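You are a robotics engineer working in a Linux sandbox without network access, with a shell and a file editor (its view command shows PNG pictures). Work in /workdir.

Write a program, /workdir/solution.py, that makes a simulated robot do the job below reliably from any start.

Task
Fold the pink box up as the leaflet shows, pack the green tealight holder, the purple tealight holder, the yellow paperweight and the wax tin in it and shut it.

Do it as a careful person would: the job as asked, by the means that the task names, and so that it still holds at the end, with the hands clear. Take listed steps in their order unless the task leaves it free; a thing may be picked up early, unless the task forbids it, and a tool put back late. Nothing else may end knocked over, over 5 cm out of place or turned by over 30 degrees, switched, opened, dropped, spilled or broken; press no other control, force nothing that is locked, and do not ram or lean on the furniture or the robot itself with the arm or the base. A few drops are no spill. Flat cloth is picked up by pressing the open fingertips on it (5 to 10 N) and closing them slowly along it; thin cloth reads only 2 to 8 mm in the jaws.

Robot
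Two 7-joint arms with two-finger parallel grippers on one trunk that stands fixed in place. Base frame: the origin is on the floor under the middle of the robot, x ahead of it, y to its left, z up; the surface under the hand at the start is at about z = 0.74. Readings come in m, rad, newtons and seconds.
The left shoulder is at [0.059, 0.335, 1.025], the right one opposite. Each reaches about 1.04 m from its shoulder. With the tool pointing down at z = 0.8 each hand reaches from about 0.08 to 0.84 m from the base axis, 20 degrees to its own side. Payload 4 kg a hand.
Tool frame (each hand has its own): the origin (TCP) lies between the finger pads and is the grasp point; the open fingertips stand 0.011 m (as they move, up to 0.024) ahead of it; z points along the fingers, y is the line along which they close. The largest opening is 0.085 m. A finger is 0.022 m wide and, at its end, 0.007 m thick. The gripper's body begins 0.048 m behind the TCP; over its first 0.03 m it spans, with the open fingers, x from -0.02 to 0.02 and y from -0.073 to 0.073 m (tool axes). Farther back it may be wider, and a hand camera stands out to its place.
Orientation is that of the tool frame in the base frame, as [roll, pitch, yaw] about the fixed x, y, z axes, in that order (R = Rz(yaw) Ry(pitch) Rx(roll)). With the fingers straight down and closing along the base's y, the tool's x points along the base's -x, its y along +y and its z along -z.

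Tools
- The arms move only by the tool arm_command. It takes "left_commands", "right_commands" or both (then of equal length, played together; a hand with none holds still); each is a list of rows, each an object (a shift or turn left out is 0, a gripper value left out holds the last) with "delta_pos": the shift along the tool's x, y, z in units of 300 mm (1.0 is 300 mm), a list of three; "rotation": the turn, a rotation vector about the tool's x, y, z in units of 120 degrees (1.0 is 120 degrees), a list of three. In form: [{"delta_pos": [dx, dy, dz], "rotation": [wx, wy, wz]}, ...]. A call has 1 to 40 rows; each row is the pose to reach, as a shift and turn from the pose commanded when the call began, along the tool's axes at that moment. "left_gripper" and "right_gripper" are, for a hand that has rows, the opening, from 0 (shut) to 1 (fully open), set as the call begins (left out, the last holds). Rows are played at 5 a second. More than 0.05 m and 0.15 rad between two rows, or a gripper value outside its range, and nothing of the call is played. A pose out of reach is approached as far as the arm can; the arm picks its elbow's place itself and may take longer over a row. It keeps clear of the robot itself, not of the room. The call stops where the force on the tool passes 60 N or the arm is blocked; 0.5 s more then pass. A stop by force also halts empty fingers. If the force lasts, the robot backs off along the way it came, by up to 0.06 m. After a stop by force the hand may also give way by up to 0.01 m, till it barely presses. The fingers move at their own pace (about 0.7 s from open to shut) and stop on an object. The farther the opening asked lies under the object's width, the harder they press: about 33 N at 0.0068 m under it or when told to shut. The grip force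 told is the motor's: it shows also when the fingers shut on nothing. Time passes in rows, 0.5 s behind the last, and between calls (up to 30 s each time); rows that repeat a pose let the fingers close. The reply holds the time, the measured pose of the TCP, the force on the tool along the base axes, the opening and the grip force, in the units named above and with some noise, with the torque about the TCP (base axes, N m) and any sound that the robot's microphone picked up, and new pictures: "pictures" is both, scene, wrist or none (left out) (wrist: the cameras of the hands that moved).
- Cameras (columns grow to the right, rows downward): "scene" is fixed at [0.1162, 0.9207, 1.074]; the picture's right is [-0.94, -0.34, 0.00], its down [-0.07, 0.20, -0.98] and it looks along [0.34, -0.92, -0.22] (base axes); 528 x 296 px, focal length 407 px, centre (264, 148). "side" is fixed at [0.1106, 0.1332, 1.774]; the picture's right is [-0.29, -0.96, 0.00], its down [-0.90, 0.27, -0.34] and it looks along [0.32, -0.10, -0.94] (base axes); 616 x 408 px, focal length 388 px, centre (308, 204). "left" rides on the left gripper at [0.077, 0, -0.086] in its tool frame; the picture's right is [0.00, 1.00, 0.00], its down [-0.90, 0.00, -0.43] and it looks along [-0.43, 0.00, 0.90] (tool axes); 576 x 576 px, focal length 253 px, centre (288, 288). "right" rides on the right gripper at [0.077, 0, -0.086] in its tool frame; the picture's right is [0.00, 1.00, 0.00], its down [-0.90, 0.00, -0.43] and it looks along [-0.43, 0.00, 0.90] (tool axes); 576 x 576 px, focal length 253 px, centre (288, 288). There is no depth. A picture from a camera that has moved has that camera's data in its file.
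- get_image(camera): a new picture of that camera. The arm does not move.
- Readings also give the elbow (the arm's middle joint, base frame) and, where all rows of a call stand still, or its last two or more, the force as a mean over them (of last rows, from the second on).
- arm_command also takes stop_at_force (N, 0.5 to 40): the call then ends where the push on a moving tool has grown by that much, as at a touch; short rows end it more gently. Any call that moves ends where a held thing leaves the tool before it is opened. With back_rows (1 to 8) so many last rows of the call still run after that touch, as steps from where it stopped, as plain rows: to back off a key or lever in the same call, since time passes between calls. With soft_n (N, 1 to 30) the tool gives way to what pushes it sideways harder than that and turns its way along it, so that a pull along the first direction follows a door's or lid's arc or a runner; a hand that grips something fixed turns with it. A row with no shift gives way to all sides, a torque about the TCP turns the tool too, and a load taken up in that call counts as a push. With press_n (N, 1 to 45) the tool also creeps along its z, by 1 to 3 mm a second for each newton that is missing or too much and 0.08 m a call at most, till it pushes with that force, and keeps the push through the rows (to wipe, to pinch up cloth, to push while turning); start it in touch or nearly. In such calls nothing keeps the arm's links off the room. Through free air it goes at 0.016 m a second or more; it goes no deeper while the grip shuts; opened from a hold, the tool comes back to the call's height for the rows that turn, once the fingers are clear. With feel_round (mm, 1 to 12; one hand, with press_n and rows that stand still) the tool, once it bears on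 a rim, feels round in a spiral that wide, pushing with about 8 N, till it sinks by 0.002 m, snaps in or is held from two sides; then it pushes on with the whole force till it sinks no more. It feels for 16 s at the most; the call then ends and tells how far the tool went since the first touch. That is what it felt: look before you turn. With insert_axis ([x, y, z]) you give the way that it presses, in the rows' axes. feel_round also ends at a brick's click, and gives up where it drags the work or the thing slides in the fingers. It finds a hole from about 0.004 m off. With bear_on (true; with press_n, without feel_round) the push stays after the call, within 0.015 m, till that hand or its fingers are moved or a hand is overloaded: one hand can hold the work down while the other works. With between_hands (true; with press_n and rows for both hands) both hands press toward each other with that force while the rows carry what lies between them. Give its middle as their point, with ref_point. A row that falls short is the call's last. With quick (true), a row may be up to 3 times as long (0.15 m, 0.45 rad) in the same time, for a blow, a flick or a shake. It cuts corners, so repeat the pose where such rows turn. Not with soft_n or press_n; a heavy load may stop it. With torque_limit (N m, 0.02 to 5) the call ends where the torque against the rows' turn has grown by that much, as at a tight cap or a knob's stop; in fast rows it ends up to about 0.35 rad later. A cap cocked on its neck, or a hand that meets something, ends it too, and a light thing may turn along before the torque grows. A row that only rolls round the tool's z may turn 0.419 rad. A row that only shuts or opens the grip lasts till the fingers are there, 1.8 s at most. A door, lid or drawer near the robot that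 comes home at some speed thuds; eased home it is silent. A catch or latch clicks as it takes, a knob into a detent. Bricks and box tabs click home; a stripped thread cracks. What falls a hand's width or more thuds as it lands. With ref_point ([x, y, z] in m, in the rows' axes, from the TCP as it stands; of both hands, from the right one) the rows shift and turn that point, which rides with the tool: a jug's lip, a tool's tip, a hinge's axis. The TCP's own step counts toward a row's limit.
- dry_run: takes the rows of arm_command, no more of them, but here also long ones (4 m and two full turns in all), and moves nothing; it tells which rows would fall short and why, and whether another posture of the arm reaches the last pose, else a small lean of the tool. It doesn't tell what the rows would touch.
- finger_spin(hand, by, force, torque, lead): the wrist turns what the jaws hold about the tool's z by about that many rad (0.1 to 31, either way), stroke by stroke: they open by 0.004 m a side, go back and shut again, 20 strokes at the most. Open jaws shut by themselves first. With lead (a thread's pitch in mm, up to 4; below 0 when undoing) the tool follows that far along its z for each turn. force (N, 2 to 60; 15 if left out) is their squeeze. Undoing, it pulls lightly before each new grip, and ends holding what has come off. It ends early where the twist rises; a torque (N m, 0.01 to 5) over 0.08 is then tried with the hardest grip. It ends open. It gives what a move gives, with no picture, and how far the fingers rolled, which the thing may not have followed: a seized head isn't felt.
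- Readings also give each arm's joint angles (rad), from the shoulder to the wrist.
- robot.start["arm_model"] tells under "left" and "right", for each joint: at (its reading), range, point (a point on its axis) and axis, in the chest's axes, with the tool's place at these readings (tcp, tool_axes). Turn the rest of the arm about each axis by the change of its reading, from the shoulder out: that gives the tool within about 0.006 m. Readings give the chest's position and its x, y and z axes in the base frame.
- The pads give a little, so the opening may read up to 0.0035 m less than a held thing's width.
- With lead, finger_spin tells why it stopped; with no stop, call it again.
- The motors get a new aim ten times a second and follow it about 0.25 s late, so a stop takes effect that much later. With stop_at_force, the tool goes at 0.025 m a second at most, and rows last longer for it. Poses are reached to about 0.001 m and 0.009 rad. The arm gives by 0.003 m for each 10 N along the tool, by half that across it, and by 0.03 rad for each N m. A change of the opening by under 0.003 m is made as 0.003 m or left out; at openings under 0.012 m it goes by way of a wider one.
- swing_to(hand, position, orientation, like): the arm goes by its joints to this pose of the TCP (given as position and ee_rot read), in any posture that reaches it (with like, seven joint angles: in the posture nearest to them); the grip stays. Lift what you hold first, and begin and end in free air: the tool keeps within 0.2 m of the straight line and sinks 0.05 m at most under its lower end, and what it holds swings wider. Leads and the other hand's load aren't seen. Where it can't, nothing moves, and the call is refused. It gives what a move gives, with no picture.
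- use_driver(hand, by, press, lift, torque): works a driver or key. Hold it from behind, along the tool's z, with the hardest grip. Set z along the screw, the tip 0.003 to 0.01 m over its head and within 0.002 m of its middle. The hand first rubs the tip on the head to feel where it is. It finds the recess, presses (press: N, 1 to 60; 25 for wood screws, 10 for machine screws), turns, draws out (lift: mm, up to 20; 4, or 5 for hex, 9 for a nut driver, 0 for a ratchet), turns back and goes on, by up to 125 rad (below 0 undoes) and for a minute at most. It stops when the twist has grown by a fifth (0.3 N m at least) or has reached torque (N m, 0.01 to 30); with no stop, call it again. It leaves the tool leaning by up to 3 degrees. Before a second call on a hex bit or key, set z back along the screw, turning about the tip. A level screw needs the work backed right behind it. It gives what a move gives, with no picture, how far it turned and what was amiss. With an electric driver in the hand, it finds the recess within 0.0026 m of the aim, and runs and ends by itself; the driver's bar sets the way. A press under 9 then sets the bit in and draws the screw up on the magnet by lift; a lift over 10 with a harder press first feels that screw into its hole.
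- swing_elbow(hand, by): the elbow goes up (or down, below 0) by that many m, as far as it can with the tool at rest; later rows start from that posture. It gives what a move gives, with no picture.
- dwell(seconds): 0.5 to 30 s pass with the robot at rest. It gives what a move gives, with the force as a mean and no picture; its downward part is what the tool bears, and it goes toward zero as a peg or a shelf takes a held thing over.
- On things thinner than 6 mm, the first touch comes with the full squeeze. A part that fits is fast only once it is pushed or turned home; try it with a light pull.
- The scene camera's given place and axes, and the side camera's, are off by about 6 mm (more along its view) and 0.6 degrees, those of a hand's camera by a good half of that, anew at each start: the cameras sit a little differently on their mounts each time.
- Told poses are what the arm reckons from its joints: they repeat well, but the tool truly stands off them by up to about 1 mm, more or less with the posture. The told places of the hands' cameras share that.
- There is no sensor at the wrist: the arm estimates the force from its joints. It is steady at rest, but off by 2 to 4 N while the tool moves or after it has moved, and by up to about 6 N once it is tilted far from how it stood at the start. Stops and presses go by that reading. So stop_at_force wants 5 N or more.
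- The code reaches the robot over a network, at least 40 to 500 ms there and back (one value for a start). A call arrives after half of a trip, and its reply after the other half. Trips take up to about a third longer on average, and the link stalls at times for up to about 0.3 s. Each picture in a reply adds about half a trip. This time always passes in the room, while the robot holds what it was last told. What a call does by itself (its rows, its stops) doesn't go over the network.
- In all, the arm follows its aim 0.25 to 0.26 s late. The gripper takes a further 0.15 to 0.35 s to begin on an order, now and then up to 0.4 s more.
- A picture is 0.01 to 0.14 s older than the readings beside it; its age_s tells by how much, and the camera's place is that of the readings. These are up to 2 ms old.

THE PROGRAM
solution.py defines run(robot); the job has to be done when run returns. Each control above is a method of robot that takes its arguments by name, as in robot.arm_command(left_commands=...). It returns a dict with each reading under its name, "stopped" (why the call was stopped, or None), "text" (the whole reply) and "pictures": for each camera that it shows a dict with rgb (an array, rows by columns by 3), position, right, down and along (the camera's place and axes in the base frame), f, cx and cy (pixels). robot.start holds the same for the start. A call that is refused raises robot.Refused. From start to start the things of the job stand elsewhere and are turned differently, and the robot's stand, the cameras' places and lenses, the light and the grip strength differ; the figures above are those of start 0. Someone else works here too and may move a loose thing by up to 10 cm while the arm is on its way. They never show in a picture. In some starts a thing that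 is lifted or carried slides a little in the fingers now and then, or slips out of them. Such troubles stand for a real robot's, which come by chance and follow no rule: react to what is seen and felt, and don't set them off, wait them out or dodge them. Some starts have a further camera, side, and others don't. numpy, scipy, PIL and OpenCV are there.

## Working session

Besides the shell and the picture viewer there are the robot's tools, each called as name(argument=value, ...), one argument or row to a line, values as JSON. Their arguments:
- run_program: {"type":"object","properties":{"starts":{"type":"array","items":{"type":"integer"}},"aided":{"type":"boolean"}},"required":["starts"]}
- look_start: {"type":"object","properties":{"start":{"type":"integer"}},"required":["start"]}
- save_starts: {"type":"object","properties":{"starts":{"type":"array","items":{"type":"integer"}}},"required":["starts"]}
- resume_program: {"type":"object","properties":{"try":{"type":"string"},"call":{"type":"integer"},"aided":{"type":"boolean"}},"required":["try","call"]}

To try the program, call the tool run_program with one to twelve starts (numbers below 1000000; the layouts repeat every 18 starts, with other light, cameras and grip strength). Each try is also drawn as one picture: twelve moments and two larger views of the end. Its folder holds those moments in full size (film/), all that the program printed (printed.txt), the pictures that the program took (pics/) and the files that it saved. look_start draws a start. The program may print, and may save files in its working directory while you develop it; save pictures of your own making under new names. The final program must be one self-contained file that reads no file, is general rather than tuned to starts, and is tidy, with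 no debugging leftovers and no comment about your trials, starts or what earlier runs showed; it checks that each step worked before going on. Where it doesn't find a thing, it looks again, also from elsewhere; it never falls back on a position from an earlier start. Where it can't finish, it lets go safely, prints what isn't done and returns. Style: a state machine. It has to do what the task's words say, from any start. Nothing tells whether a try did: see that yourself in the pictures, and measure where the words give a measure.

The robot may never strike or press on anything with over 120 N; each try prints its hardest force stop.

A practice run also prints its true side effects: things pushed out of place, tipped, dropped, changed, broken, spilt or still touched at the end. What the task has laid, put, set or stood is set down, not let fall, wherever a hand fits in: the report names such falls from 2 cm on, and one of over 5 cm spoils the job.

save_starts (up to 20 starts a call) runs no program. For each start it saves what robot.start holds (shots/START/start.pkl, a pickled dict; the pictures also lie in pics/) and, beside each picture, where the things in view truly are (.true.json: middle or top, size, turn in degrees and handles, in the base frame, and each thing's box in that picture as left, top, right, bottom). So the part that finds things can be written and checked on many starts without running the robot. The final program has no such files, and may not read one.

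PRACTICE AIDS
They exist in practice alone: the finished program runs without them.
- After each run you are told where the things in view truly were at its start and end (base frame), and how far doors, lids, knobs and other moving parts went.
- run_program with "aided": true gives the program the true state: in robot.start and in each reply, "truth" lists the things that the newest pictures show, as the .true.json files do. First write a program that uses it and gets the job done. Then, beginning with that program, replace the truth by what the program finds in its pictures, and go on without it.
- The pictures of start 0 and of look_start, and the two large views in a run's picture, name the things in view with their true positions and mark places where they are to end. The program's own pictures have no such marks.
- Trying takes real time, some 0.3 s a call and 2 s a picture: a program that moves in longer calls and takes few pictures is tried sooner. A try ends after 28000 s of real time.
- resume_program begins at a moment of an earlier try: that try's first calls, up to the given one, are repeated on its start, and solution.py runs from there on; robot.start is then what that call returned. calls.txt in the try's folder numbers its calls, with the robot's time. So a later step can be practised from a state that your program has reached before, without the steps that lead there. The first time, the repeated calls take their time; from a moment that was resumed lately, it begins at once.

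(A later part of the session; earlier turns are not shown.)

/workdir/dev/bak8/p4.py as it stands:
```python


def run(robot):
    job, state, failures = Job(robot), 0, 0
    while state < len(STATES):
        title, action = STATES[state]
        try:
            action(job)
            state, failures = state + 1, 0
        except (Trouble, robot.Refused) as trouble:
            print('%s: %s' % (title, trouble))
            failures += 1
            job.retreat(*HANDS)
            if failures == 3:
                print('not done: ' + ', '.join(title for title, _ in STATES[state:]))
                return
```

```bash
cd /workdir; sed -n 371,716p dev/p3.py; cat dev/p4.py
```

```text
        self.pressing[helper] = path[-1]
        path = self.hook_path(hand)
        arms.travel(hand, raised(path[0], 85), self.height(85))
        arms.move({hand: raised(path[0], 5)})
        arms.move({hand: path}, step=8)
        self.eyes.creases.update(ROLLED)
        self.seat_tabs(helper)
        self.retreat(*HANDS)

    def seat_tabs(self, hand):
        """Pinches the double wall and rocks it till the tabs have slid over the floor into their slots."""
        arms = self.arms
        arms.choose(lambda: [{hand: [self.pincher(hand, y, 0) for y in (-52, -66)],
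                              other(hand): [self.presser(other(hand))]}], hands=[hand])
        self.let_go(hand)
        self.approach(hand, lambda: self.pincher(hand, -52, 62), 62, 100)
        arms.move({hand: self.pincher(hand, -52, 62)}, step=20)
        for y, gap in ((-54, 44), (-59, 30), (-64, 18)):
            arms.move({hand: self.pincher(hand, y, gap)}, gap=gap, step=4, rest=2)
        presser, top = other(hand), self.presser(other(hand))
        arms.move({presser: [raised(arms.aim[presser], 40), raised(top, 15)]}, step=15)
        for force in (48, 48, 51, 51, 54, 54):
            arms.move({hand: self.pincher(hand, -66, 15)}, gap=0, rest=7)
            for rock in (6, 11, -5):
                rocked = self.pincher(hand, -66, 15, rock)
                if arms.gap(hand) > 12 and arms.margin({hand: [rocked]}) > -5:
                    arms.move({hand: rocked}, rest=2)
            arms.move({hand: self.pincher(hand, -67, 11)})
            if arms.gap(hand) < 12:
                self.bear(presser, top, force)
                for gap in (9, 14, 9):
                    if not arms.clicks:
                        arms.grip(hand, gap)
                self.let_go(presser)
            if arms.clicks:
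                self.eyes.settle(LOCKED)
                self.bent = []
                arms.move({hand: self.pincher(hand, -65, 40)}, gap=40, rest=3)
                arms.lift(hand, to=self.height(90))
                return
            arms.move({hand: self.pincher(hand, -65, 25)}, gap=25, rest=3)
        arms.move({hand: self.pincher(hand, -52, 62)}, gap=62, rest=3)
        raise Trouble('the tabs do not click into their slots')

    def draw_nearer(self):
        """Pulls the box along its own length, over ground that the blank covered, till the lid is in reach."""
        arms = self.arms

        def merit(way):
            wings = [max(min(self.room(section), arms.margin({hand: section.extent(175)}) - 10)
                         for y in WING_PLACES for section in (self.wing_section(hand, y - way, 0, inward)
                                                              for inward in (True, False))) for hand in HANDS]
            flap = max(arms.spare_reach(hand, self.at((0, 313 - way, 0))) for hand in HANDS)
            return min(4 * min(wings), flap, 12) - way / 20

        way = max((0, *range(20, min(self.eyes.free_ahead(self.overview(350, 160, 0)), 145) - 4, 5)), key=merit)
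        self.retreat(*HANDS)
        if not way:
            return
        hand, camera = arms.choose(lambda h, c: [{h: [self.at((0, y, 32), -UP, c) for y in (-40, -52 - way)]}],
                                   HANDS, (90, -90))
        self.approach(hand, lambda: self.at((0, -40, 32), -UP, camera))
        arms.move({hand: self.at((0, -40, 32), -UP, camera)})
        arms.move({hand: [self.at((0, y, 32), -UP, camera) for y in (-52 - way, -44 - way)]}, step=8)
        self.eyes.box = shifted(self.eyes.box, -way * self.eyes.box[:3, 1])
        arms.lift(hand, to=self.height(110))
        self.eyes.track(hand)
        self.retreat(hand)

    def wing_section(self, hand, y, tilt=0, inward=True):
        side = self.side(hand)
        return Section(self.eyes.box, (side * LID_HALF, y), self.outward(hand), WING, inward, side * tilt)

    def fold_wing(self, hand):
        side, name = self.side(hand), self.panel(hand, 'wing')
        y = max(WING_PLACES, key=lambda y: self.room(self.wing_section(hand, y)))

        def stance(lean, camera):
            return (-side * 38, y - 50, CARD), slant(-side * lean, -12), camera

        def plan(tilt, lean, inward, camera):
            yield {hand: self.wing_section(hand, y, tilt, inward).extent(175),
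                   other(hand): [self.resting(*stance(lean, camera))]}

        tilt, lean, inward, camera = self.arms.choose(plan, (0, 10, 20), (10, 20), (True, False),
                                                      (self.outward(other(hand)), -90, 90))
        self.hold(other(hand), *stance(lean, camera), brace=self.outward(hand))
        self.approach(hand, lambda: self.wing_section(hand, y, tilt, inward).finger(WING + 7, 0))
        self.fold_panel(hand, self.wing_section(hand, y, tilt, inward), name, 175)
        self.retreat(other(hand))
        self.view_from(hand, side * 40, y - 30)
        self.stands(hand, name, 84, 110)
        self.retreat(*HANDS)

    def fold_flap(self):
        if self.eyes.creases['flap'] > 45:
            return

        def section(hand, tilt):
            return Section(self.eyes.box, (0, END_HINGE + WALL + LID), 90, FLAP, True, self.side(hand) * tilt)

        def stance(hand, camera):
            side = -self.side(hand)
            return (0, 138, CARD), slant(side * 15, -15), 90 + side * camera

        def plan(tilt, camera, hand):
            yield {hand: section(hand, tilt).extent(115), other(hand): [self.resting(*stance(hand, camera))]}

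        tilt, camera, hand = self.arms.choose(plan, (0, 10, 20), (-90, -135, -180), HANDS)
        self.hold(other(hand), *stance(hand, camera), brace=90)
        self.approach(hand, lambda: section(hand, tilt).finger(FLAP + 7, 0))
        self.fold_panel(hand, section(hand, tilt), 'flap', 115)
        self.stands(hand, 'flap', 42, 70)
        self.retreat(*HANDS)

    def on_corner(self, hand, lean, camera):
        """The place, the direction and the camera's side of a finger that holds the box by its own front corner."""
        side = self.side(hand)
        return (side * 80, -68, WALL + CARD), slant(side * lean), 90 + side * camera

    def raise_back(self):
        """Takes the lid by its flap and draws it up taut, so that the back wall's own crease gives."""
        arms, creases, self.bent = self.arms, self.eyes.creases, ['back wall']
        if creases['back wall'] > 22:
            return
        start = creases['back wall'] + LID_SHARE * creases['lid']

        def astride(hand, camera, beyond):
            y, z = lid_point(creases['back wall'], creases['lid'], LID) + (beyond, 14.5)
            return self.at((self.side(hand) * 40, y, z), slant(0, -5 - start / 3), camera, 50)

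        def pinching(hand, camera, angle, lean):
            c, s = cos_sin(lean)
            y, z = lid_point(angle, 0, LID + 1 + angle / 90) + 14 * np.array([-s, c])
            return self.at((self.side(hand) * 40, y, z), slant(0, -lean), camera, CARD)

        def plan(hand, camera, holder_camera):
            yield {hand: [astride(hand, camera, 14)] + [pinching(hand, camera, angle, 5 + angle / 3) for angle in (45, 90)],
                   other(hand): [self.resting(*self.on_corner(other(hand), 20, holder_camera))]}

        hand, camera, holder_camera = arms.choose(plan, HANDS, (0, 180), (-180, -150, -120, -90, -30))
        self.hold(other(hand), *self.on_corner(other(hand), 20, holder_camera), brace=90)
        self.approach(hand, lambda: astride(hand, camera, 14), 50, 75 + 3 * start)
        arms.move({hand: astride(hand, camera, 14)})
        arms.move({hand: astride(hand, camera, -4)}, step=10)
        up = [pinching(hand, camera, angle, 5 + angle / 3) for angle in np.linspace(start, 90, 31)]
        down = [pinching(hand, camera, angle, np.interp(angle, [48, 90], [15, 35])) for angle in range(87, 47, -3)]
        arms.move({hand: up[0]}, gap=0, step=2, rest=3)
        if not 1 < arms.gap(hand) < 6:
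            raise Trouble('the flap is not between the fingers')
        arms.move({hand: up + down})
        arms.grip(hand, 34)
        arms.move({hand: shifted(down[-1], -70 * down[-1][:3, 2])})
        self.eyes.loose.add('lid')
        self.stands(hand, 'back wall', 22, 55)
        self.retreat(*HANDS)

    def in_box(self, name):
        """A thing's place in the box frame."""
        return moved(np.linalg.inv(self.eyes.box), self.eyes.things[name][0])[:2]

    def lies_well(self, name):
        return np.linalg.norm(self.in_box(name) - THINGS[name].slot) < 7

    def pack(self, name):
        arms, eyes, thing = self.arms, self.eyes, THINGS[name]
        self.bent = []
        if self.lies_well(name):
            return
        hand, tool, camera, lean = self.reach_for(name)
        arms.move({hand: tool}, step=12)
        arms.move({hand: tool}, gap=thing.width - 8, rest=5)
        trail = [tool]

        def carry(*path, step=25):
            if abs(arms.gap(hand) - thing.width) > 5 or arms.move({hand: list(path)}, step=step, carrying=True):
                raise Trouble('the %s is not between the fingers' % name)
            trail.extend(path)

        def over(x, y, z):
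            return self.at((x, y, z + GRIP), pitched(camera, lean), camera, thing.width)

        try:
            carry(*self.way_to_box(name, tool))
            carry(*arms.straight(hand, pose(trail[-1][:3, 3], over(0, 0, 0)[:3, :3])))
            entry = thing.slot[0], thing.slot[1] + 5 * np.sign(thing.slot[1])
            carry(raised(trail[-1], over(*entry, 64)[2, 3] - trail[-1][2, 3]), over(*entry, 64))
            eyes.match([eyes.look(hand)])
            carry(over(*entry, 64), over(*entry, 34))
            carry(over(*entry, CARD + 4), over(*thing.slot, CARD + 3), step=7)
            arms.move({hand: over(*thing.slot, CARD - 3)}, step=3, rest=1)
        except Trouble:
            if arms.gap(hand) > thing.width - 5:
                arms.move({hand: trail[::-1]}, step=25)
            raise
        finally:
            arms.move({hand: arms.pose(hand)})
            arms.grip(hand, max(arms.gap(hand), thing.width) + 5)
        arms.lift(hand, to=self.height(110))
        if not eyes.find([eyes.look(hand)], name, 3.5) or not self.lies_well(name):
            raise Trouble('the %s does not lie in its place' % name)
        self.retreat(hand)

    def way_to_box(self, name, tool):
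        """Low over the table and round the open lid to a place beside the box where the hand can turn."""
        x, y = self.in_box(name)
        if abs(x) < SIDE_HINGE and abs(y) < END_HINGE:
            return [raised(tool, 64)]
        places = [(x, y)] + [(np.sign(x) * max(abs(x), 200), y), (np.sign(x) * 185, min(y, 0))] * bool(y > -100)
        return [shifted(tool, self.eyes.box[:3, :3] @ (*np.subtract(place, (x, y)), 36)) for place in places]

    def grasp(self, name, azimuth, lean):
        return fingertip(self.eyes.things[name][0] + GRIP * UP, pitched(azimuth, lean), heading(azimuth),
                         THINGS[name].width)

    def plan_grasp(self, name, gap):
        """The hand, its attitude on a thing and its camera's side in the box that leave the most room."""
        arms, eyes, flats = self.arms, self.eyes, self.eyes.things[name][1]
        obstacles = np.vstack([eyes.card_points(), eyes.thing_points(name)])
        azimuths = np.arange(0, 360, 15) if flats is None else flats + 90 + np.arange(0, 360, 60)
        merits = {}
        for lean, hand in product((0, 10, 20, 28), HANDS):
            if max(merits.values(), default=0) > 15 - lean / 2:
                break
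            for camera, azimuth in product((-90, 90), azimuths):
                tool = self.grasp(name, azimuth, lean)
                goal = self.at((*THINGS[name].slot, GRIP), pitched(camera, lean), camera, gap)
                way = [tool, *self.way_to_box(name, tool)[-2:], goal]
                outside = moved(tool, hand_balls(gap + 20)[:-3, :3] * (1.4, 1.1, 1))
                merits[hand, azimuth, lean, camera] = (
                    min(arms.margin({hand: way, other(hand): [arms.at_home(other(hand), 0)]}),
                        clearance(tool, obstacles, gap), 15)
                    - 30 * eyes.clutter(outside) - lean / 2 - max(-self.side(hand) * self.in_box(name)[0], 0) / 15
                    - abs(arms.posture(hand, way[-2])[6] - arms.posture(hand, goal)[6]) / 50)
        return max(merits, key=merits.get)

    def reach_for(self, name):
        """Brings a hand over a thing, open and turned to fit. Returns it, the pose to grip at and the rest of the plan."""
        arms, eyes, gap = self.arms, self.eyes, THINGS[name].width + 18
        for _ in range(4):
            place = eyes.things[name][0]
            hand, azimuth, lean, camera = self.plan_grasp(name, gap)
            hover = raised(self.grasp(name, azimuth, lean), 68)
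            arms.travel(hand, hover, self.height(190 if arms.spare_reach(hand, raised(hover, 120)) > 0 else 90), gap)
            if eyes.find([eyes.look(hand)], name):
                found, flats = eyes.things[name]
                askew = 0 if flats is None else (flats + 120 - azimuth) % 60 - 30
                if np.linalg.norm(found - place) < 8 and abs(askew) < 10:
                    tool = self.grasp(name, azimuth + askew, lean)
                    arms.move({hand: [raised(tool, 45), raised(tool, 22)]})
                    return hand, tool, camera, lean
            else:
                self.retreat(hand)
                self.seek(name)
            self.retreat(*HANDS)
        raise Trouble('the %s does not stay where it is' % name)

    def lid_hand(self, hand, camera, place, tilt=0.):
        """The open hand along the lid, with its rear fingertip at this y and z and the front one lower by the tilt."""
        middle = place - STRADDLE / 2 * np.array(cos_sin(tilt))
        return self.at((self.side(hand) * 12, *middle), slant(0, -tilt), camera, STRADDLE)

    def fence(self, hand, x=0, y=83.5, z=40):
        """The open fingers side by side behind the back wall."""
        return self.at((self.side(hand) * x, y, z), slant(0, 14 - x / 10), 90, 70)

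    def shut_lid(self):
        """One hand draws the lid over, holds it with the rear finger and tucks the flap in with the front one."""
        arms, eyes = self.arms, self.eyes
        if eyes.creases['back wall'] > 84 and eyes.creases['back wall'] + eyes.creases['lid'] > 177:
            return

        def on_lid(lid, inset):
            return lid_point(90, lid, LID - inset, -HALF_CARD)

        def behind(angle, off=0.):
            return lid_point(angle, 0, LID, -HALF_CARD) + (off, -14)

        def plan(tilt, lean, hand, holder_camera, camera):
            first = self.lid_hand(hand, camera, behind(start, 14), tilt)
            yield {hand: [first, raised(first, 80)] + [self.lid_hand(hand, camera, on_lid(lid, 16)) for lid in (0, 32)],
                   other(hand): [self.resting(*self.on_corner(other(hand), lean, holder_camera))]}
            yield {hand: [self.lid_hand(hand, camera, on_lid(lid, 40)) for lid in (32, 75)],
                   other(hand): [self.fence(other(hand), x, 105, 60) for x in (0, 140)]}

        start = eyes.creases['back wall'] + LID_SHARE * eyes.creases['lid']
        tilt, lean, hand, holder_camera, camera = arms.choose(plan, (0, 12), (17, 26), HANDS, (-90, -135, -180), (0, 180))
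        helper = other(hand)

        def follow(places, tilt=0., **options):
            arms.move({hand: [self.lid_hand(hand, camera, place, tilt) for place in places]}, **options)

        def tucking(slope):
            y = lid_point(90, 90 - slope, LID)[0] + STRADDLE
            return np.array([y, WALL + CARD + (END_HINGE - y) * np.tan(np.radians(slope))])

        self.hold(helper, *self.on_corner(helper, lean, holder_camera), 22)
        self.bent = ['back wall', 'lid', 'flap']
        self.approach(hand, lambda: self.lid_hand(hand, camera, behind(start, 14), tilt), STRADDLE, behind(start)[1] + 80)
        follow([behind(start, 14)], tilt)
        arms.move({hand: [self.lid_hand(hand, camera, behind(angle), np.interp(angle, [start, 80], [tilt, 0]))
                          for angle in np.arange(start - 2, 90, 2.5)]}, step=12)
        follow([on_lid(lid, 16) for lid in (8, 16, 24, 32)], step=12)
        self.go_behind(helper)
        follow([on_lid(lid, 16) for lid in np.linspace(37, 66.5, 7)])
        follow([on_lid(66.5, 44)], step=7)
        follow([tucking(23.5)], 4, step=4, rest=1)
        follow([tucking(slope) for slope in range(22, 7, -2)], 4, rest=1)
        follow([(STRADDLE - 69, WALL + CARD - 4)], -5, step=3, rest=2)
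        eyes.creases.update({'back wall': 89, 'lid': 92, 'flap': 88})
        arms.move({hand: raised(arms.aim[hand], 20)}, step=5)
        arms.move({hand: raised(arms.aim[hand], 50), helper: self.fence(helper, y=105)})
        arms.lift(hand, to=self.height(110))
        eyes.track(hand)
        self.stands(hand, 'lid', 86, 100)
        self.retreat(*HANDS)

    def go_behind(self, hand):
        """Takes the holding hand round the box and stands its open fingers behind the back wall."""
        arms = self.arms
        self.let_go(hand)
        away = shifted(arms.aim[hand], self.eyes.box[:3, :3] @ (self.side(hand) * 30, -5, 30))
        arms.move({hand: away})
        arms.travel(hand, self.fence(hand, 140, 105, 60), self.height(85), 70)
        arms.move({hand: [self.fence(hand, 0, 105, 60), self.fence(hand, y=105)]})
        arms.arrive(hand, self.fence(hand, y=105))
        arms.move({hand: self.fence(hand)}, step=8)



TRIES = 4
STATES = [
    ('find the box and the things', Job.survey),
    ('fold up one side', lambda job: job.fold_side('left')),
    ('fold up the other side', lambda job: job.fold_side('right')),
    ('fold in two ears', lambda job: job.fold_ears('right')),
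    ('fold in the other two ears', lambda job: job.fold_ears('left')),
    ('roll the front wall over the ears', Job.lock_front),
    ('bring the lid within reach', Job.draw_nearer),
    ('fold one wing', lambda job: job.fold_wing('left')),
    ('fold the other wing', lambda job: job.fold_wing('right')),
    ('fold the flap', Job.fold_flap),
    ('raise the back wall', Job.raise_back),
    *[('pack the ' + name, lambda job, name=name: job.pack(name)) for name in THINGS],
    ('shut the lid', Job.shut_lid),
]


def run(robot):
    job, state, failures, shaken = Job(robot), 0, [0] * len(STATES), False
    while state < len(STATES):
        title, action = STATES[state]
        try:
            if shaken:
                job.take_stock()
            action(job)
            state, shaken = state + 1, False
        except (Trouble, robot.Refused) as trouble:
            print('Could not %s: %s.' % (title, trouble))
            job.withdraw()
            failures[state] += 1
            if failures[state] == TRIES:
                print('Not done: %s.' % '; '.join(title for title, _ in STATES[state:]))
                return
            shaken = state > 0
    print('The box is folded, packed and shut.')
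```

```bash
cd /workdir; cat dev/aid.py; cat dev/mk.sh dev/lg.sh dev/ed.py
```

```text
# ======== development only
import json, time
np.set_printoptions(suppress=True)
SHORT={'left side':'Ls','right side':'Rs','left front ear':'LF','right front ear':'RF','left back ear':'LB','right back ear':'RB','front wall':'fw','wall top':'top','inner wall':'in','back wall':'bw','lid':'lid','flap':'flap','left wing':'Lw','right wing':'Rw'}
class Spy:
    def __init__(s,robot,model=None):
        s.r=robot; s.Refused=getattr(robot,'Refused',RuntimeError); s.start=dict(robot.start); s.T={}; s.n=0; s.job=None; s.seen={}
        if 'left_position' not in s.start: s.start={**robot.dwell(seconds=.5),**s.start}
        if 'arm_model' not in s.start: s.start['arm_model']=model
        s.note(s.start)
    def note(s,rep):
        t=rep.get('truth',[]); t=t['things'] if isinstance(t,dict) else t
        s.T.update({x['name']:x for x in t}); s.seen={x['name']:x for x in t}
    def angles(s): return {n[9:].replace('lid ',''):t['now'] for n,t in s.T.items() if 'now' in t}
    def state(s):
        A=s.angles(); b=s.T.get('pink box',{})
        return ' '.join('%s=%.0f'%(v,A[k]) for k,v in SHORT.items() if abs(A.get(k,0))>.9)+' %s %s %s'%(b.get('centre'),b.get('yaw'),b.get('tilt'))
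    def get_image(s,camera):
        rep=s.r.get_image(camera=camera); s.n+=1; s.note(rep)
        s.log('#%d pic %s %s'%(s.n,camera,s.state()))
        if rep['pictures']:
            with open('looks.jsonl','a') as f: f.write(json.dumps({'n':s.n,'cam':camera,'truth':s.T,'tools':{h:s.job.arms.pose(h).tolist() for h in HANDS},'gaps':{h:s.job.arms.gap(h) for h in HANDS},'box':s.job.eyes.box.tolist(),'creases':s.job.eyes.creases})+'\n')
        return rep
    def log(s,t):
        with open(vars(s.r).get('logname','log.txt'),'a') as f: f.write(t+'\n')
    def swing_to(s,**k):
        try: rep=s.r.swing_to(**k)
        except s.Refused as e: s.log('   ! swing refused %s'%e); print('  swing refused',s.n); raise
        s.n+=1; s.note(rep); h=k['hand']; s.log('#%d t=%.0f swing_to %s q%s\n      %s'%(s.n,rep['t'],h,np.round(np.degrees(rep[h+'_joint angles'])).astype(int),s.state())); return rep
    def dwell(s,**k): s.n+=1; return s.r.dwell(**k)
    def arm_command(s,**k):
        import inspect
        rep=s.r.arm_command(**k); s.n+=1; s.note(rep); B=np.linalg.inv(s.job.eyes.box)
        who='<'.join('%s:%d'%(f.function,f.lineno) for f in inspect.stack(0)[2:5])
        out='#%d t=%.0f %s'%(s.n,rep['t'],who)
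        for h in HANDS:
            if h+'_commands' in k:
                T=pose(np.array(rep[h+'_position'])*1000,Rotation.from_euler('xyz',rep[h+'_ee_rot']).as_matrix()); g=rep[h+'_opening']*1000
                out+=' | %s%d %s F%s g%.1f q%s'%(h[0],len(k[h+'_commands']),np.round(moved(B@T,[0,0,tip_ahead(g)]),1),np.round(B[:3,:3]@rep[h+'_force']).astype(int),g,np.round(np.degrees(rep[h+'_joint angles'])).astype(int))
        s.log(out+'\n      '+s.state())
        for l in rep['text'].split('\n'):
            if l and not l.startswith(('t:','left_','right_','chest','left joints','right joints')):
                s.log('   ! '+l)
                if not re.search('held thing|stops so far|heard: (click|nothing)|joints allow',l): print('  !#%d'%s.n,who[:30],l[:130])
        return rep
class TruthEyes(Eyes):
    def update(s):
        spy=s.arms.robot; T=spy.T
        if 'pink box' not in T: return
        b=T['pink box']; s.box=pose([b['centre'][0]*1000,b['centre'][1]*1000,740],turn(UP,b['yaw']))
        s.creases.update(spy.angles())
        for n in THINGS:
            if n in T: s.things[n]=(np.array([*T[n]['centre'][:2],.74])*1000,T[n]['yaw']+30 if 'yellow' in n else None)
    def look(s,hand): s.arms.robot.get_image(camera=hand)
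    def match(s,views): s.update()
    calibrate=search=match
    def measure(s,views,name,most=0): s.update(); return s.creases[name]+(s.creases['wall top'] if name=='inner wall' else 0)
    def find(s,views,name,most=0): s.update(); return True
    def clutter(s,p): return 0
    def free_ahead(s,v): return 110
def watch(spy,job):
    """logs what the vision makes of each picture against the truth"""
    E=job.eyes
    def wrapf(name):
        f=getattr(E,name)
        def g(views,*a,**k):
            t=time.process_time()
            try: r=f(views,*a,**k); return r
            except Trouble as e: r='FAIL'; raise
            finally:
                b=spy.T.get('pink box'); out=''
                if name=='find':
                    if r and a[0] in spy.T: out='%s %s'%(a[0][:3],np.round(E.things[a[0]][0][:2]-np.array(spy.T[a[0]]['centre'][:2])*1000,1))
                    elif len(a)<2 or a[1]>2: out='%s NOT FOUND'%a[0][:3]
                elif b:
                    A=spy.angles(); out='%s %s %.1f sup%s %s'%(r if r is not None else '',np.round((E.box[:2,3]-np.array(b['centre'][:2])*1000)@E.box[:2,:2],1),wrap(bearing(E.box[:,0])-b['yaw']),tuple(map(int,E.support(views,2))),' '.join('%s%+.0f'%(SHORT[n],E.creases[n]-A.get(n,0)) for n in SHORT if abs(E.creases[n]-A.get(n,0))>4))
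                    if name=='calibrate': out+=' '+str({h:np.round(m,2).tolist() for h,m in E.mounts.items()})
                if out: spy.log('   V %s %s'%(name,out))
        setattr(E,name,g)
    fa=E.free_ahead
    def g(v): r=fa(v); spy.log('   V free %s'%r); return r
    E.free_ahead=g
    for n in ('match','measure','find','calibrate'): wrapf(n)
def restore(spy,job,first,mounts):
    E=job.eyes; job.arms.clicks=int(first>5); E.mounts={h:np.array(m) for h,m in (mounts or E.mounts).items()}
    E.overviews=[E.look(h) for h in HANDS]; E.__class__,c=TruthEyes,E.__class__; E.update(); E.__class__=c
    E.loose={n for n,a in E.creases.items() if a>5}
    if first>5: E.settle(LOCKED)
    job.retreat(*HANDS)
def dev_run(robot,first=0,last=99,model=None,truth=False,tries=3,mounts=None,before=None):
    global Eyes,Job,STATES,TRIES
    if truth: Eyes=TruthEyes
    spy=Spy(robot,model); job=Job(spy); spy.job=job; local='logname' in vars(robot)
    if not truth: watch(spy,job)
    if first: restore(spy,job,first,mounts)
    if before: before(job)
    def logged(k,action):
        def g(*a):
            try: action(*a)
            except (Trouble,spy.Refused) as t:
                spy.log('   == %s TROUBLE %s'%(k,t)); print(k,'#%d'%spy.n,'TROUBLE',spy.state(),robot.report() if local else ''); raise
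            spy.log('   == %s done'%k)
            if local: print(k,'#%d t=%.0f'%(spy.n,job.arms.now['t']),spy.state() if k in (4,5,10,15) else '',robot.report())
            else: print('%s#%d'%(k,spy.n),end=' ')
        return g
    keep=Job,STATES,TRIES
    job.take_stock=logged('stock',job.take_stock)
    STATES=[(t,logged(k,a) if first<=k<=last else lambda j:None) for k,(t,a) in enumerate(STATES)]; Job=lambda r:job; TRIES=tries
    try: final_run(spy)
    finally: Job,STATES,TRIES=keep
    print(spy.state(),[(n[:3],np.round(moved(np.linalg.inv(job.eyes.box),np.array(spy.T[n]['centre'])*1000)).tolist(),spy.T[n]['tilt']) for n in THINGS if n in spy.T])
    return job
#!/bin/bash
# usage: mk.sh 'python body of run' [start for arm_model]
cd /workdir
{ cat dev/p1.py dev/p2a.py; [ -f dev/p2b.py ] && cat dev/p2b.py; cat dev/p3.py; sed 's/^def run(/def final_run(/' dev/p4.py; cat dev/aid.py
python3 -c "
import pickle; print('MODEL=',pickle.load(open('shots/${2:-7}/start.pkl','rb'))['arm_model'])"
echo "def run(robot):"; echo "$1" | sed 's/^/    /'; } > solution.py
python3 -m py_compile solution.py
#!/bin/bash
# lg.sh run from count [keep-regex of angles to drop]
python3 - "$@" <<'P'
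import sys,re,glob
run,a,n=sys.argv[1],int(sys.argv[2]),int(sys.argv[3]); drop=sys.argv[4] if len(sys.argv)>4 else 'XX'
f=run if '/' in run else glob.glob('/workdir/runs/%s*/log.txt'%run)[0]
for blk in re.split(r'\n(?=#)',open(f).read()):
    k=int(re.match(r'#(\d+)',blk).group(1))
    if a<=k<a+n and ' pic ' not in blk:
        t=re.sub(r'<[a-z_<>]*:\d*| t=\d+| q7 -?\d+'+('' if len(sys.argv)>5 else r'| q\[[^]]*\]'),'',blk); t=re.sub(r'\b(%s)=-?\d+ '%drop,'',t); t=re.sub(r'; the commanded.*','',t); print(re.sub(r'\s+',' ',t).replace('[ ','[')[:230])
P
def edit(f,*pairs):
    f='/workdir/dev/%s.py'%f; s=open(f).read()
    for a,b in pairs:
        if isinstance(a,tuple): i=s.index(a[0]); j=s.index(a[1],i) if a[1] else len(s); s=s[:i]+b+s[j:]
        else: assert s.count(a)==1,(s.count(a),a); s=s.replace(a,b)
    open(f,'w').write(s)
```

```bash
cd /workdir; cat runs/047_start0/printed.txt | cut -c1-400 | tail -20; dev/lg.sh /workdir/runs/047_start0/log.txt 365 45 'Ls|Rs|LF|RF|LB|RB|fw|top|in' q; grep -n "V free" runs/047_start*/log.txt
```

```text
0#19 1#43 2#68 3#96 4#123 5#178 6#185 7#214 8#243 9#268 10#290 11#309 12#328 13#346 14#365 15 #396 TROUBLE Ls=88 Rs=89 LF=90 RF=90 LB=88 RB=89 fw=90 top=78 in=101 bw=76 lid=34 flap=126 Lw=73 Rw=90 [0.648, 0.115, 0.741] 104.0 0 
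Could not shut the lid: the box is not seen where it should be.
stock #413 TROUBLE Ls=88 Rs=89 LF=90 RF=90 LB=88 RB=89 fw=90 top=78 in=101 bw=47 lid=22 flap=77 Lw=73 Rw=90 [0.643, 0.199, 0.741] 106.0 0 
Could not shut the lid: the lid is not seen.
Not done: shut the lid.
Ls=88 Rs=89 LF=90 RF=90 LB=88 RB=89 fw=90 top=78 in=101 bw=47 lid=22 flap=77 Lw=73 Rw=90 [0.643, 0.199, 0.741] 106.0 0 [('gre', [-16.0, 48.0, 14.0], 0), ('pur', [43.0, 42.0, 14.0], 0), ('yel', [34.0, -27.0, 12.0], 0), ('wax', [-21.0, -23.0, 12.0], 0)]
#365 go_home:332 | l10 [282.9 33.8 194. ] F[0 -1 1] g51.7 q[-38 27 -49 100 22 63 -66] bw=29 flap=56 Lw=90 Rw=90 [0.573, 0.088, 0.741] 104.0 0 == 14 done
#366 swing_to right q[-20 39 -68 94 38 73 -110] bw=29 flap=56 Lw=90 Rw=90 [0.573, 0.088, 0.741] 104.0 0
#367 circle:382 | r11 [-69.8 -68.1 92.3] F[-1 1 0] g0.0 q[10 71 -57 40 37 78 -116] bw=29 flap=56 Lw=90 Rw=90 [0.573, 0.088, 0.741] 104.0 0
#369 approach:850 | r1 [-69.5 -67.8 91.9] F[-1 3 0] g0.0 q[10 70 -57 40 37 78 -116] bw=29 flap=56 Lw=90 Rw=90 [0.573, 0.088, 0.741] 104.0 0
#370 bear:857 | r1 [-69.6 -67.6 62.2] F[-1 2 -1] g0.0 q[9 72 -56 42 37 75 -116] bw=29 flap=56 Lw=90 Rw=90 [0.573, 0.088, 0.741] 104.0 0
#371 bear:859 | r6 [-70.2 -67.8 55.6] F[1 2 13] g0.0 q[9 72 -55 44 37 72 -116] bw=29 flap=56 Lw=90 Rw=90 [0.573, 0.088, 0.741] 104.0 0
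#372 bear:864 | r3 [-70. -67. 55.3] F[1 3 24] g0.0 q[8 72 -55 45 37 71 -116] bw=29 flap=56 Lw=90 Rw=90 [0.573, 0.088, 0.742] 104.0 0
#373 swing_to left q[-12 20 -11 100 5 60 -138] bw=29 flap=56 Lw=90 Rw=90 [0.573, 0.088, 0.742] 104.0 0
#374 circle:382 | l12 [10.1 213.7 155.8] F[-1 -1 1] g62.6 q[18 31 -26 96 3 62 -148] bw=29 flap=56 Lw=90 Rw=90 [0.573, 0.088, 0.742] 104.0 0
#375 arrive:391 | l3 [12.6 215.1 155.3] F[-1 -2 1] g62.6 q[18 30 -26 97 3 62 -147] bw=29 flap=56 Lw=90 Rw=90 [0.573, 0.088, 0.741] 104.0 0
#377 approach:850 | l1 [12.1 215.2 155.4] F[-2 -2 1] g62.6 q[18 31 -26 96 3 62 -148] bw=29 flap=56 Lw=90 Rw=90 [0.573, 0.088, 0.742] 104.0 0
#378 follow:1413 | l3 [12.3 214.7 69. ] F[-2 -2 1] g62.6 q[20 39 -24 102 6 49 -149] bw=25 flap=68 Lw=90 Rw=90 [0.573, 0.088, 0.741] 104.0 0
#379 shut_lid:1423 | l27 [12.2 42.8 170.1] F[-1 0 1] g62.9 q[16 37 -19 79 12 66 -140] bw=25 lid=8 flap=58 Lw=90 Rw=90 [0.573, 0.088, 0.742] 104.0 0
#380 follow:1413 | l8 [14.2 -20. 151.7] F[2 3 4] g63.2 q[14 44 -18 68 13 70 -136] bw=25 lid=25 flap=58 Lw=75 Rw=90 [0.586, 0.101, 0.741] 94.0 0
#381 let_go:875 | r4 [-71.9 -67.1 62.4] F[-1 2 0] g0.0 q[8 72 -57 44 38 73 -116] bw=25 lid=25 flap=58 Lw=74 Rw=90 [0.586, 0.1, 0.741] 94.0 0
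#382 go_behind:1445 | r2 [-101.4 -72.6 92.5] F[-2 3 0] g0.0 q[6 70 -57 41 36 77 -113] bw=90 lid=25 flap=58 Lw=74 Rw=90 [0.587, 0.1, 0.741] 94.0 0
#383 circle:382 | r11 [-230.8 167.2 191.8] F[-1 -1 0] g0.0 q[-19 39 -67 94 37 72 -109] bw=90 lid=25 flap=58 Lw=74 Rw=90 [0.587, 0.1, 0.741] 94.0 0
#384 swing_to right q[-21 41 -72 94 41 75 126] bw=90 lid=25 flap=58 Lw=74 Rw=90 [0.587, 0.1, 0.741] 94.0 0
#385 circle:382 | r6 [-140.2 105.3 59.4] F[0 -1 2] g69.7 q[-1 58 -60 88 54 66 124] bw=90 lid=25 flap=58 Lw=74 Rw=90 [0.587, 0.1, 0.741] 94.0 0
#386 go_behind:1447 | r5 [-0.6 104.8 39.1] F[0 2 1] g69.7 q[19 56 -52 93 67 54 97] bw=90 lid=25 flap=58 Lw=74 Rw=90 [0.587, 0.1, 0.741] 94.0 0
#387 go_behind:1449 | r3 [-0.4 83.7 39.5] F[0 2 2] g69.7 q[18 58 -52 89 66 56 101] bw=90 lid=25 flap=58 Lw=74 Rw=90 [0.587, 0.1, 0.741] 94.0 0
#388 follow:1413 | l7 [7.2 -63.4 123.5] F[2 9 35] g68.3 q[12 51 -19 60 14 71 -132] bw=91 lid=42 flap=58 Lw=73 Rw=90 [0.607, 0.101, 0.741] 95.0 0
#389 follow:1413 | l4 [11.3 -41.3 93. ] F[-2 -1 6] g68.3 q[13 50 -17 69 15 63 -136] bw=89 lid=42 flap=130 Lw=74 Rw=90 [0.614, 0.106, 0.741] 96.0 0
#390 follow:1413 | l7 [12.1 -25.7 88.5] F[1 -5 17] g68.7 q[12 51 -18 68 13 66 -134] bw=88 lid=44 flap=137 Lw=75 Rw=90 [0.603, 0.104, 0.741] 100.0 0
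#391 follow:1413 | l9 [9.6 -31.7 85.3] F[6 9 36] g71.1 q[13 51 -18 69 13 63 -134] bw=89 lid=44 flap=131 Lw=73 Rw=90 [0.605, 0.103, 0.741] 100.0 0
#392 follow:1413 | l6 [8.5 -43.8 82.5] F[7 7 42] g72.8 q[16 46 -14 79 18 50 -140] bw=89 lid=44 flap=122 Lw=72 Rw=90 [0.605, 0.103, 0.741] 100.0 0
#393 shut_lid:1433 | l4 [9.1 -41.1 83.4] F[-1 -1 16] g71.7 q[15 47 -16 77 18 53 -139] bw=90 lid=43 flap=127 Lw=73 Rw=90 [0.605, 0.103, 0.741] 101.0 0
#394 shut_lid:1434 | l2 [12.1 -37.9 122.2] F[0 -1 4] g66.0 q[15 44 -16 74 16 60 -138] | r2 [0.4 105.5 39.7] F[1 3 1] g69.7 q[19 56 -52 93 67 54 98] bw=76 lid=34 flap=126 Lw=73 Rw=90 [0.648, 0.115, 0.741] 104.0 0
#395 lift:324 | l1 [12.1 -37.9 122.2] F[0 -1 4] g66.0 q[15 44 -16 74 16 60 -138] bw=76 lid=34 flap=126 Lw=73 Rw=90 [0.648, 0.115, 0.741] 104.0 0
#397 lift:324 | l1 [12. -37.9 122.3] F[0 -1 4] g66.0 q[15 44 -16 74 16 60 -138] bw=76 lid=34 flap=126 Lw=73 Rw=90 [0.648, 0.115, 0.741] 104.0 0
#398 lift:324 | l1 [12. -37.9 122.3] F[0 -1 4] g66.0 q[15 44 -16 74 16 60 -138] bw=76 lid=34 flap=126 Lw=73 Rw=90 [0.648, 0.115, 0.741] 104.0 0
#399 go_home:332 | l10 [134.4 -4.8 154.8] F[-1 -1 1] g60.9 q[4 32 -15 91 11 57 -141] bw=57 lid=25 flap=77 Lw=73 Rw=90 [0.643, 0.198, 0.741] 106.0 0 ! stopped in row 5 (left hand): the held thing left the tool
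#400 go_home:332 | l6 [282.1 34.6 196.9] F[-1 -1 1] g60.9 q[-11 19 -10 101 3 60 -136] bw=47 lid=22 flap=77 Lw=73 Rw=90 [0.643, 0.199, 0.741] 106.0 0
#401 lift:324 | r2 [0.2 105.7 100.7] F[-2 1 0] g69.7 q[17 51 -56 90 61 60 103] bw=47 lid=22 flap=77 Lw=73 Rw=90 [0.643, 0.199, 0.741] 106.0 0
#402 lift:324 | r1 [0.8 105.8 99.9] F[-1 1 1] g69.7 q[17 51 -56 90 61 60 103] bw=47 lid=22 flap=77 Lw=73 Rw=90 [0.643, 0.199, 0.741] 106.0 0
#403 go_home:332 | r10 [-230.4 166.9 198.4] F[0 0 -1] g69.7 q[-19 38 -65 94 36 72 108] bw=47 lid=22 flap=77 Lw=73 Rw=90 [0.643, 0.199, 0.741] 106.0 0
#404 swing_to left q[-8 27 -46 88 20 73 -126] bw=47 lid=22 flap=77 Lw=73 Rw=90 [0.643, 0.199, 0.741] 106.0 0
#405 swing_to right q[-8 28 -45 88 20 73 -126] bw=47 lid=22 flap=77 Lw=73 Rw=90 [0.643, 0.199, 0.741] 106.0 0
#406 overview:904 | l3 [95.3 82.5 235.8] F[-1 -1 1] g0.0 q[-8 27 -45 88 20 73 -126] | r3 [-214.6 162.2 235.8] F[0 0 1] g0.0 q[-7 27 -45 88 20 73 -126] bw=47 lid=22 flap=77 Lw=73 Rw=90 [0.643, 0.199, 0.741] 106.0 0
#409 swing_to left q[-22 24 -58 98 21 70 -41] bw=47 lid=22 flap=77 Lw=73 Rw=90 [0.643, 0.199, 0.741] 106.0 0
runs/047_start0/log.txt:379:   V free 20
runs/047_start2/log.txt:409:   V free 100
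runs/047_start3/log.txt:383:   V free 134
runs/047_start5/log.txt:393:   V free 24
runs/047_start6/log.txt:385:   V free 82
```

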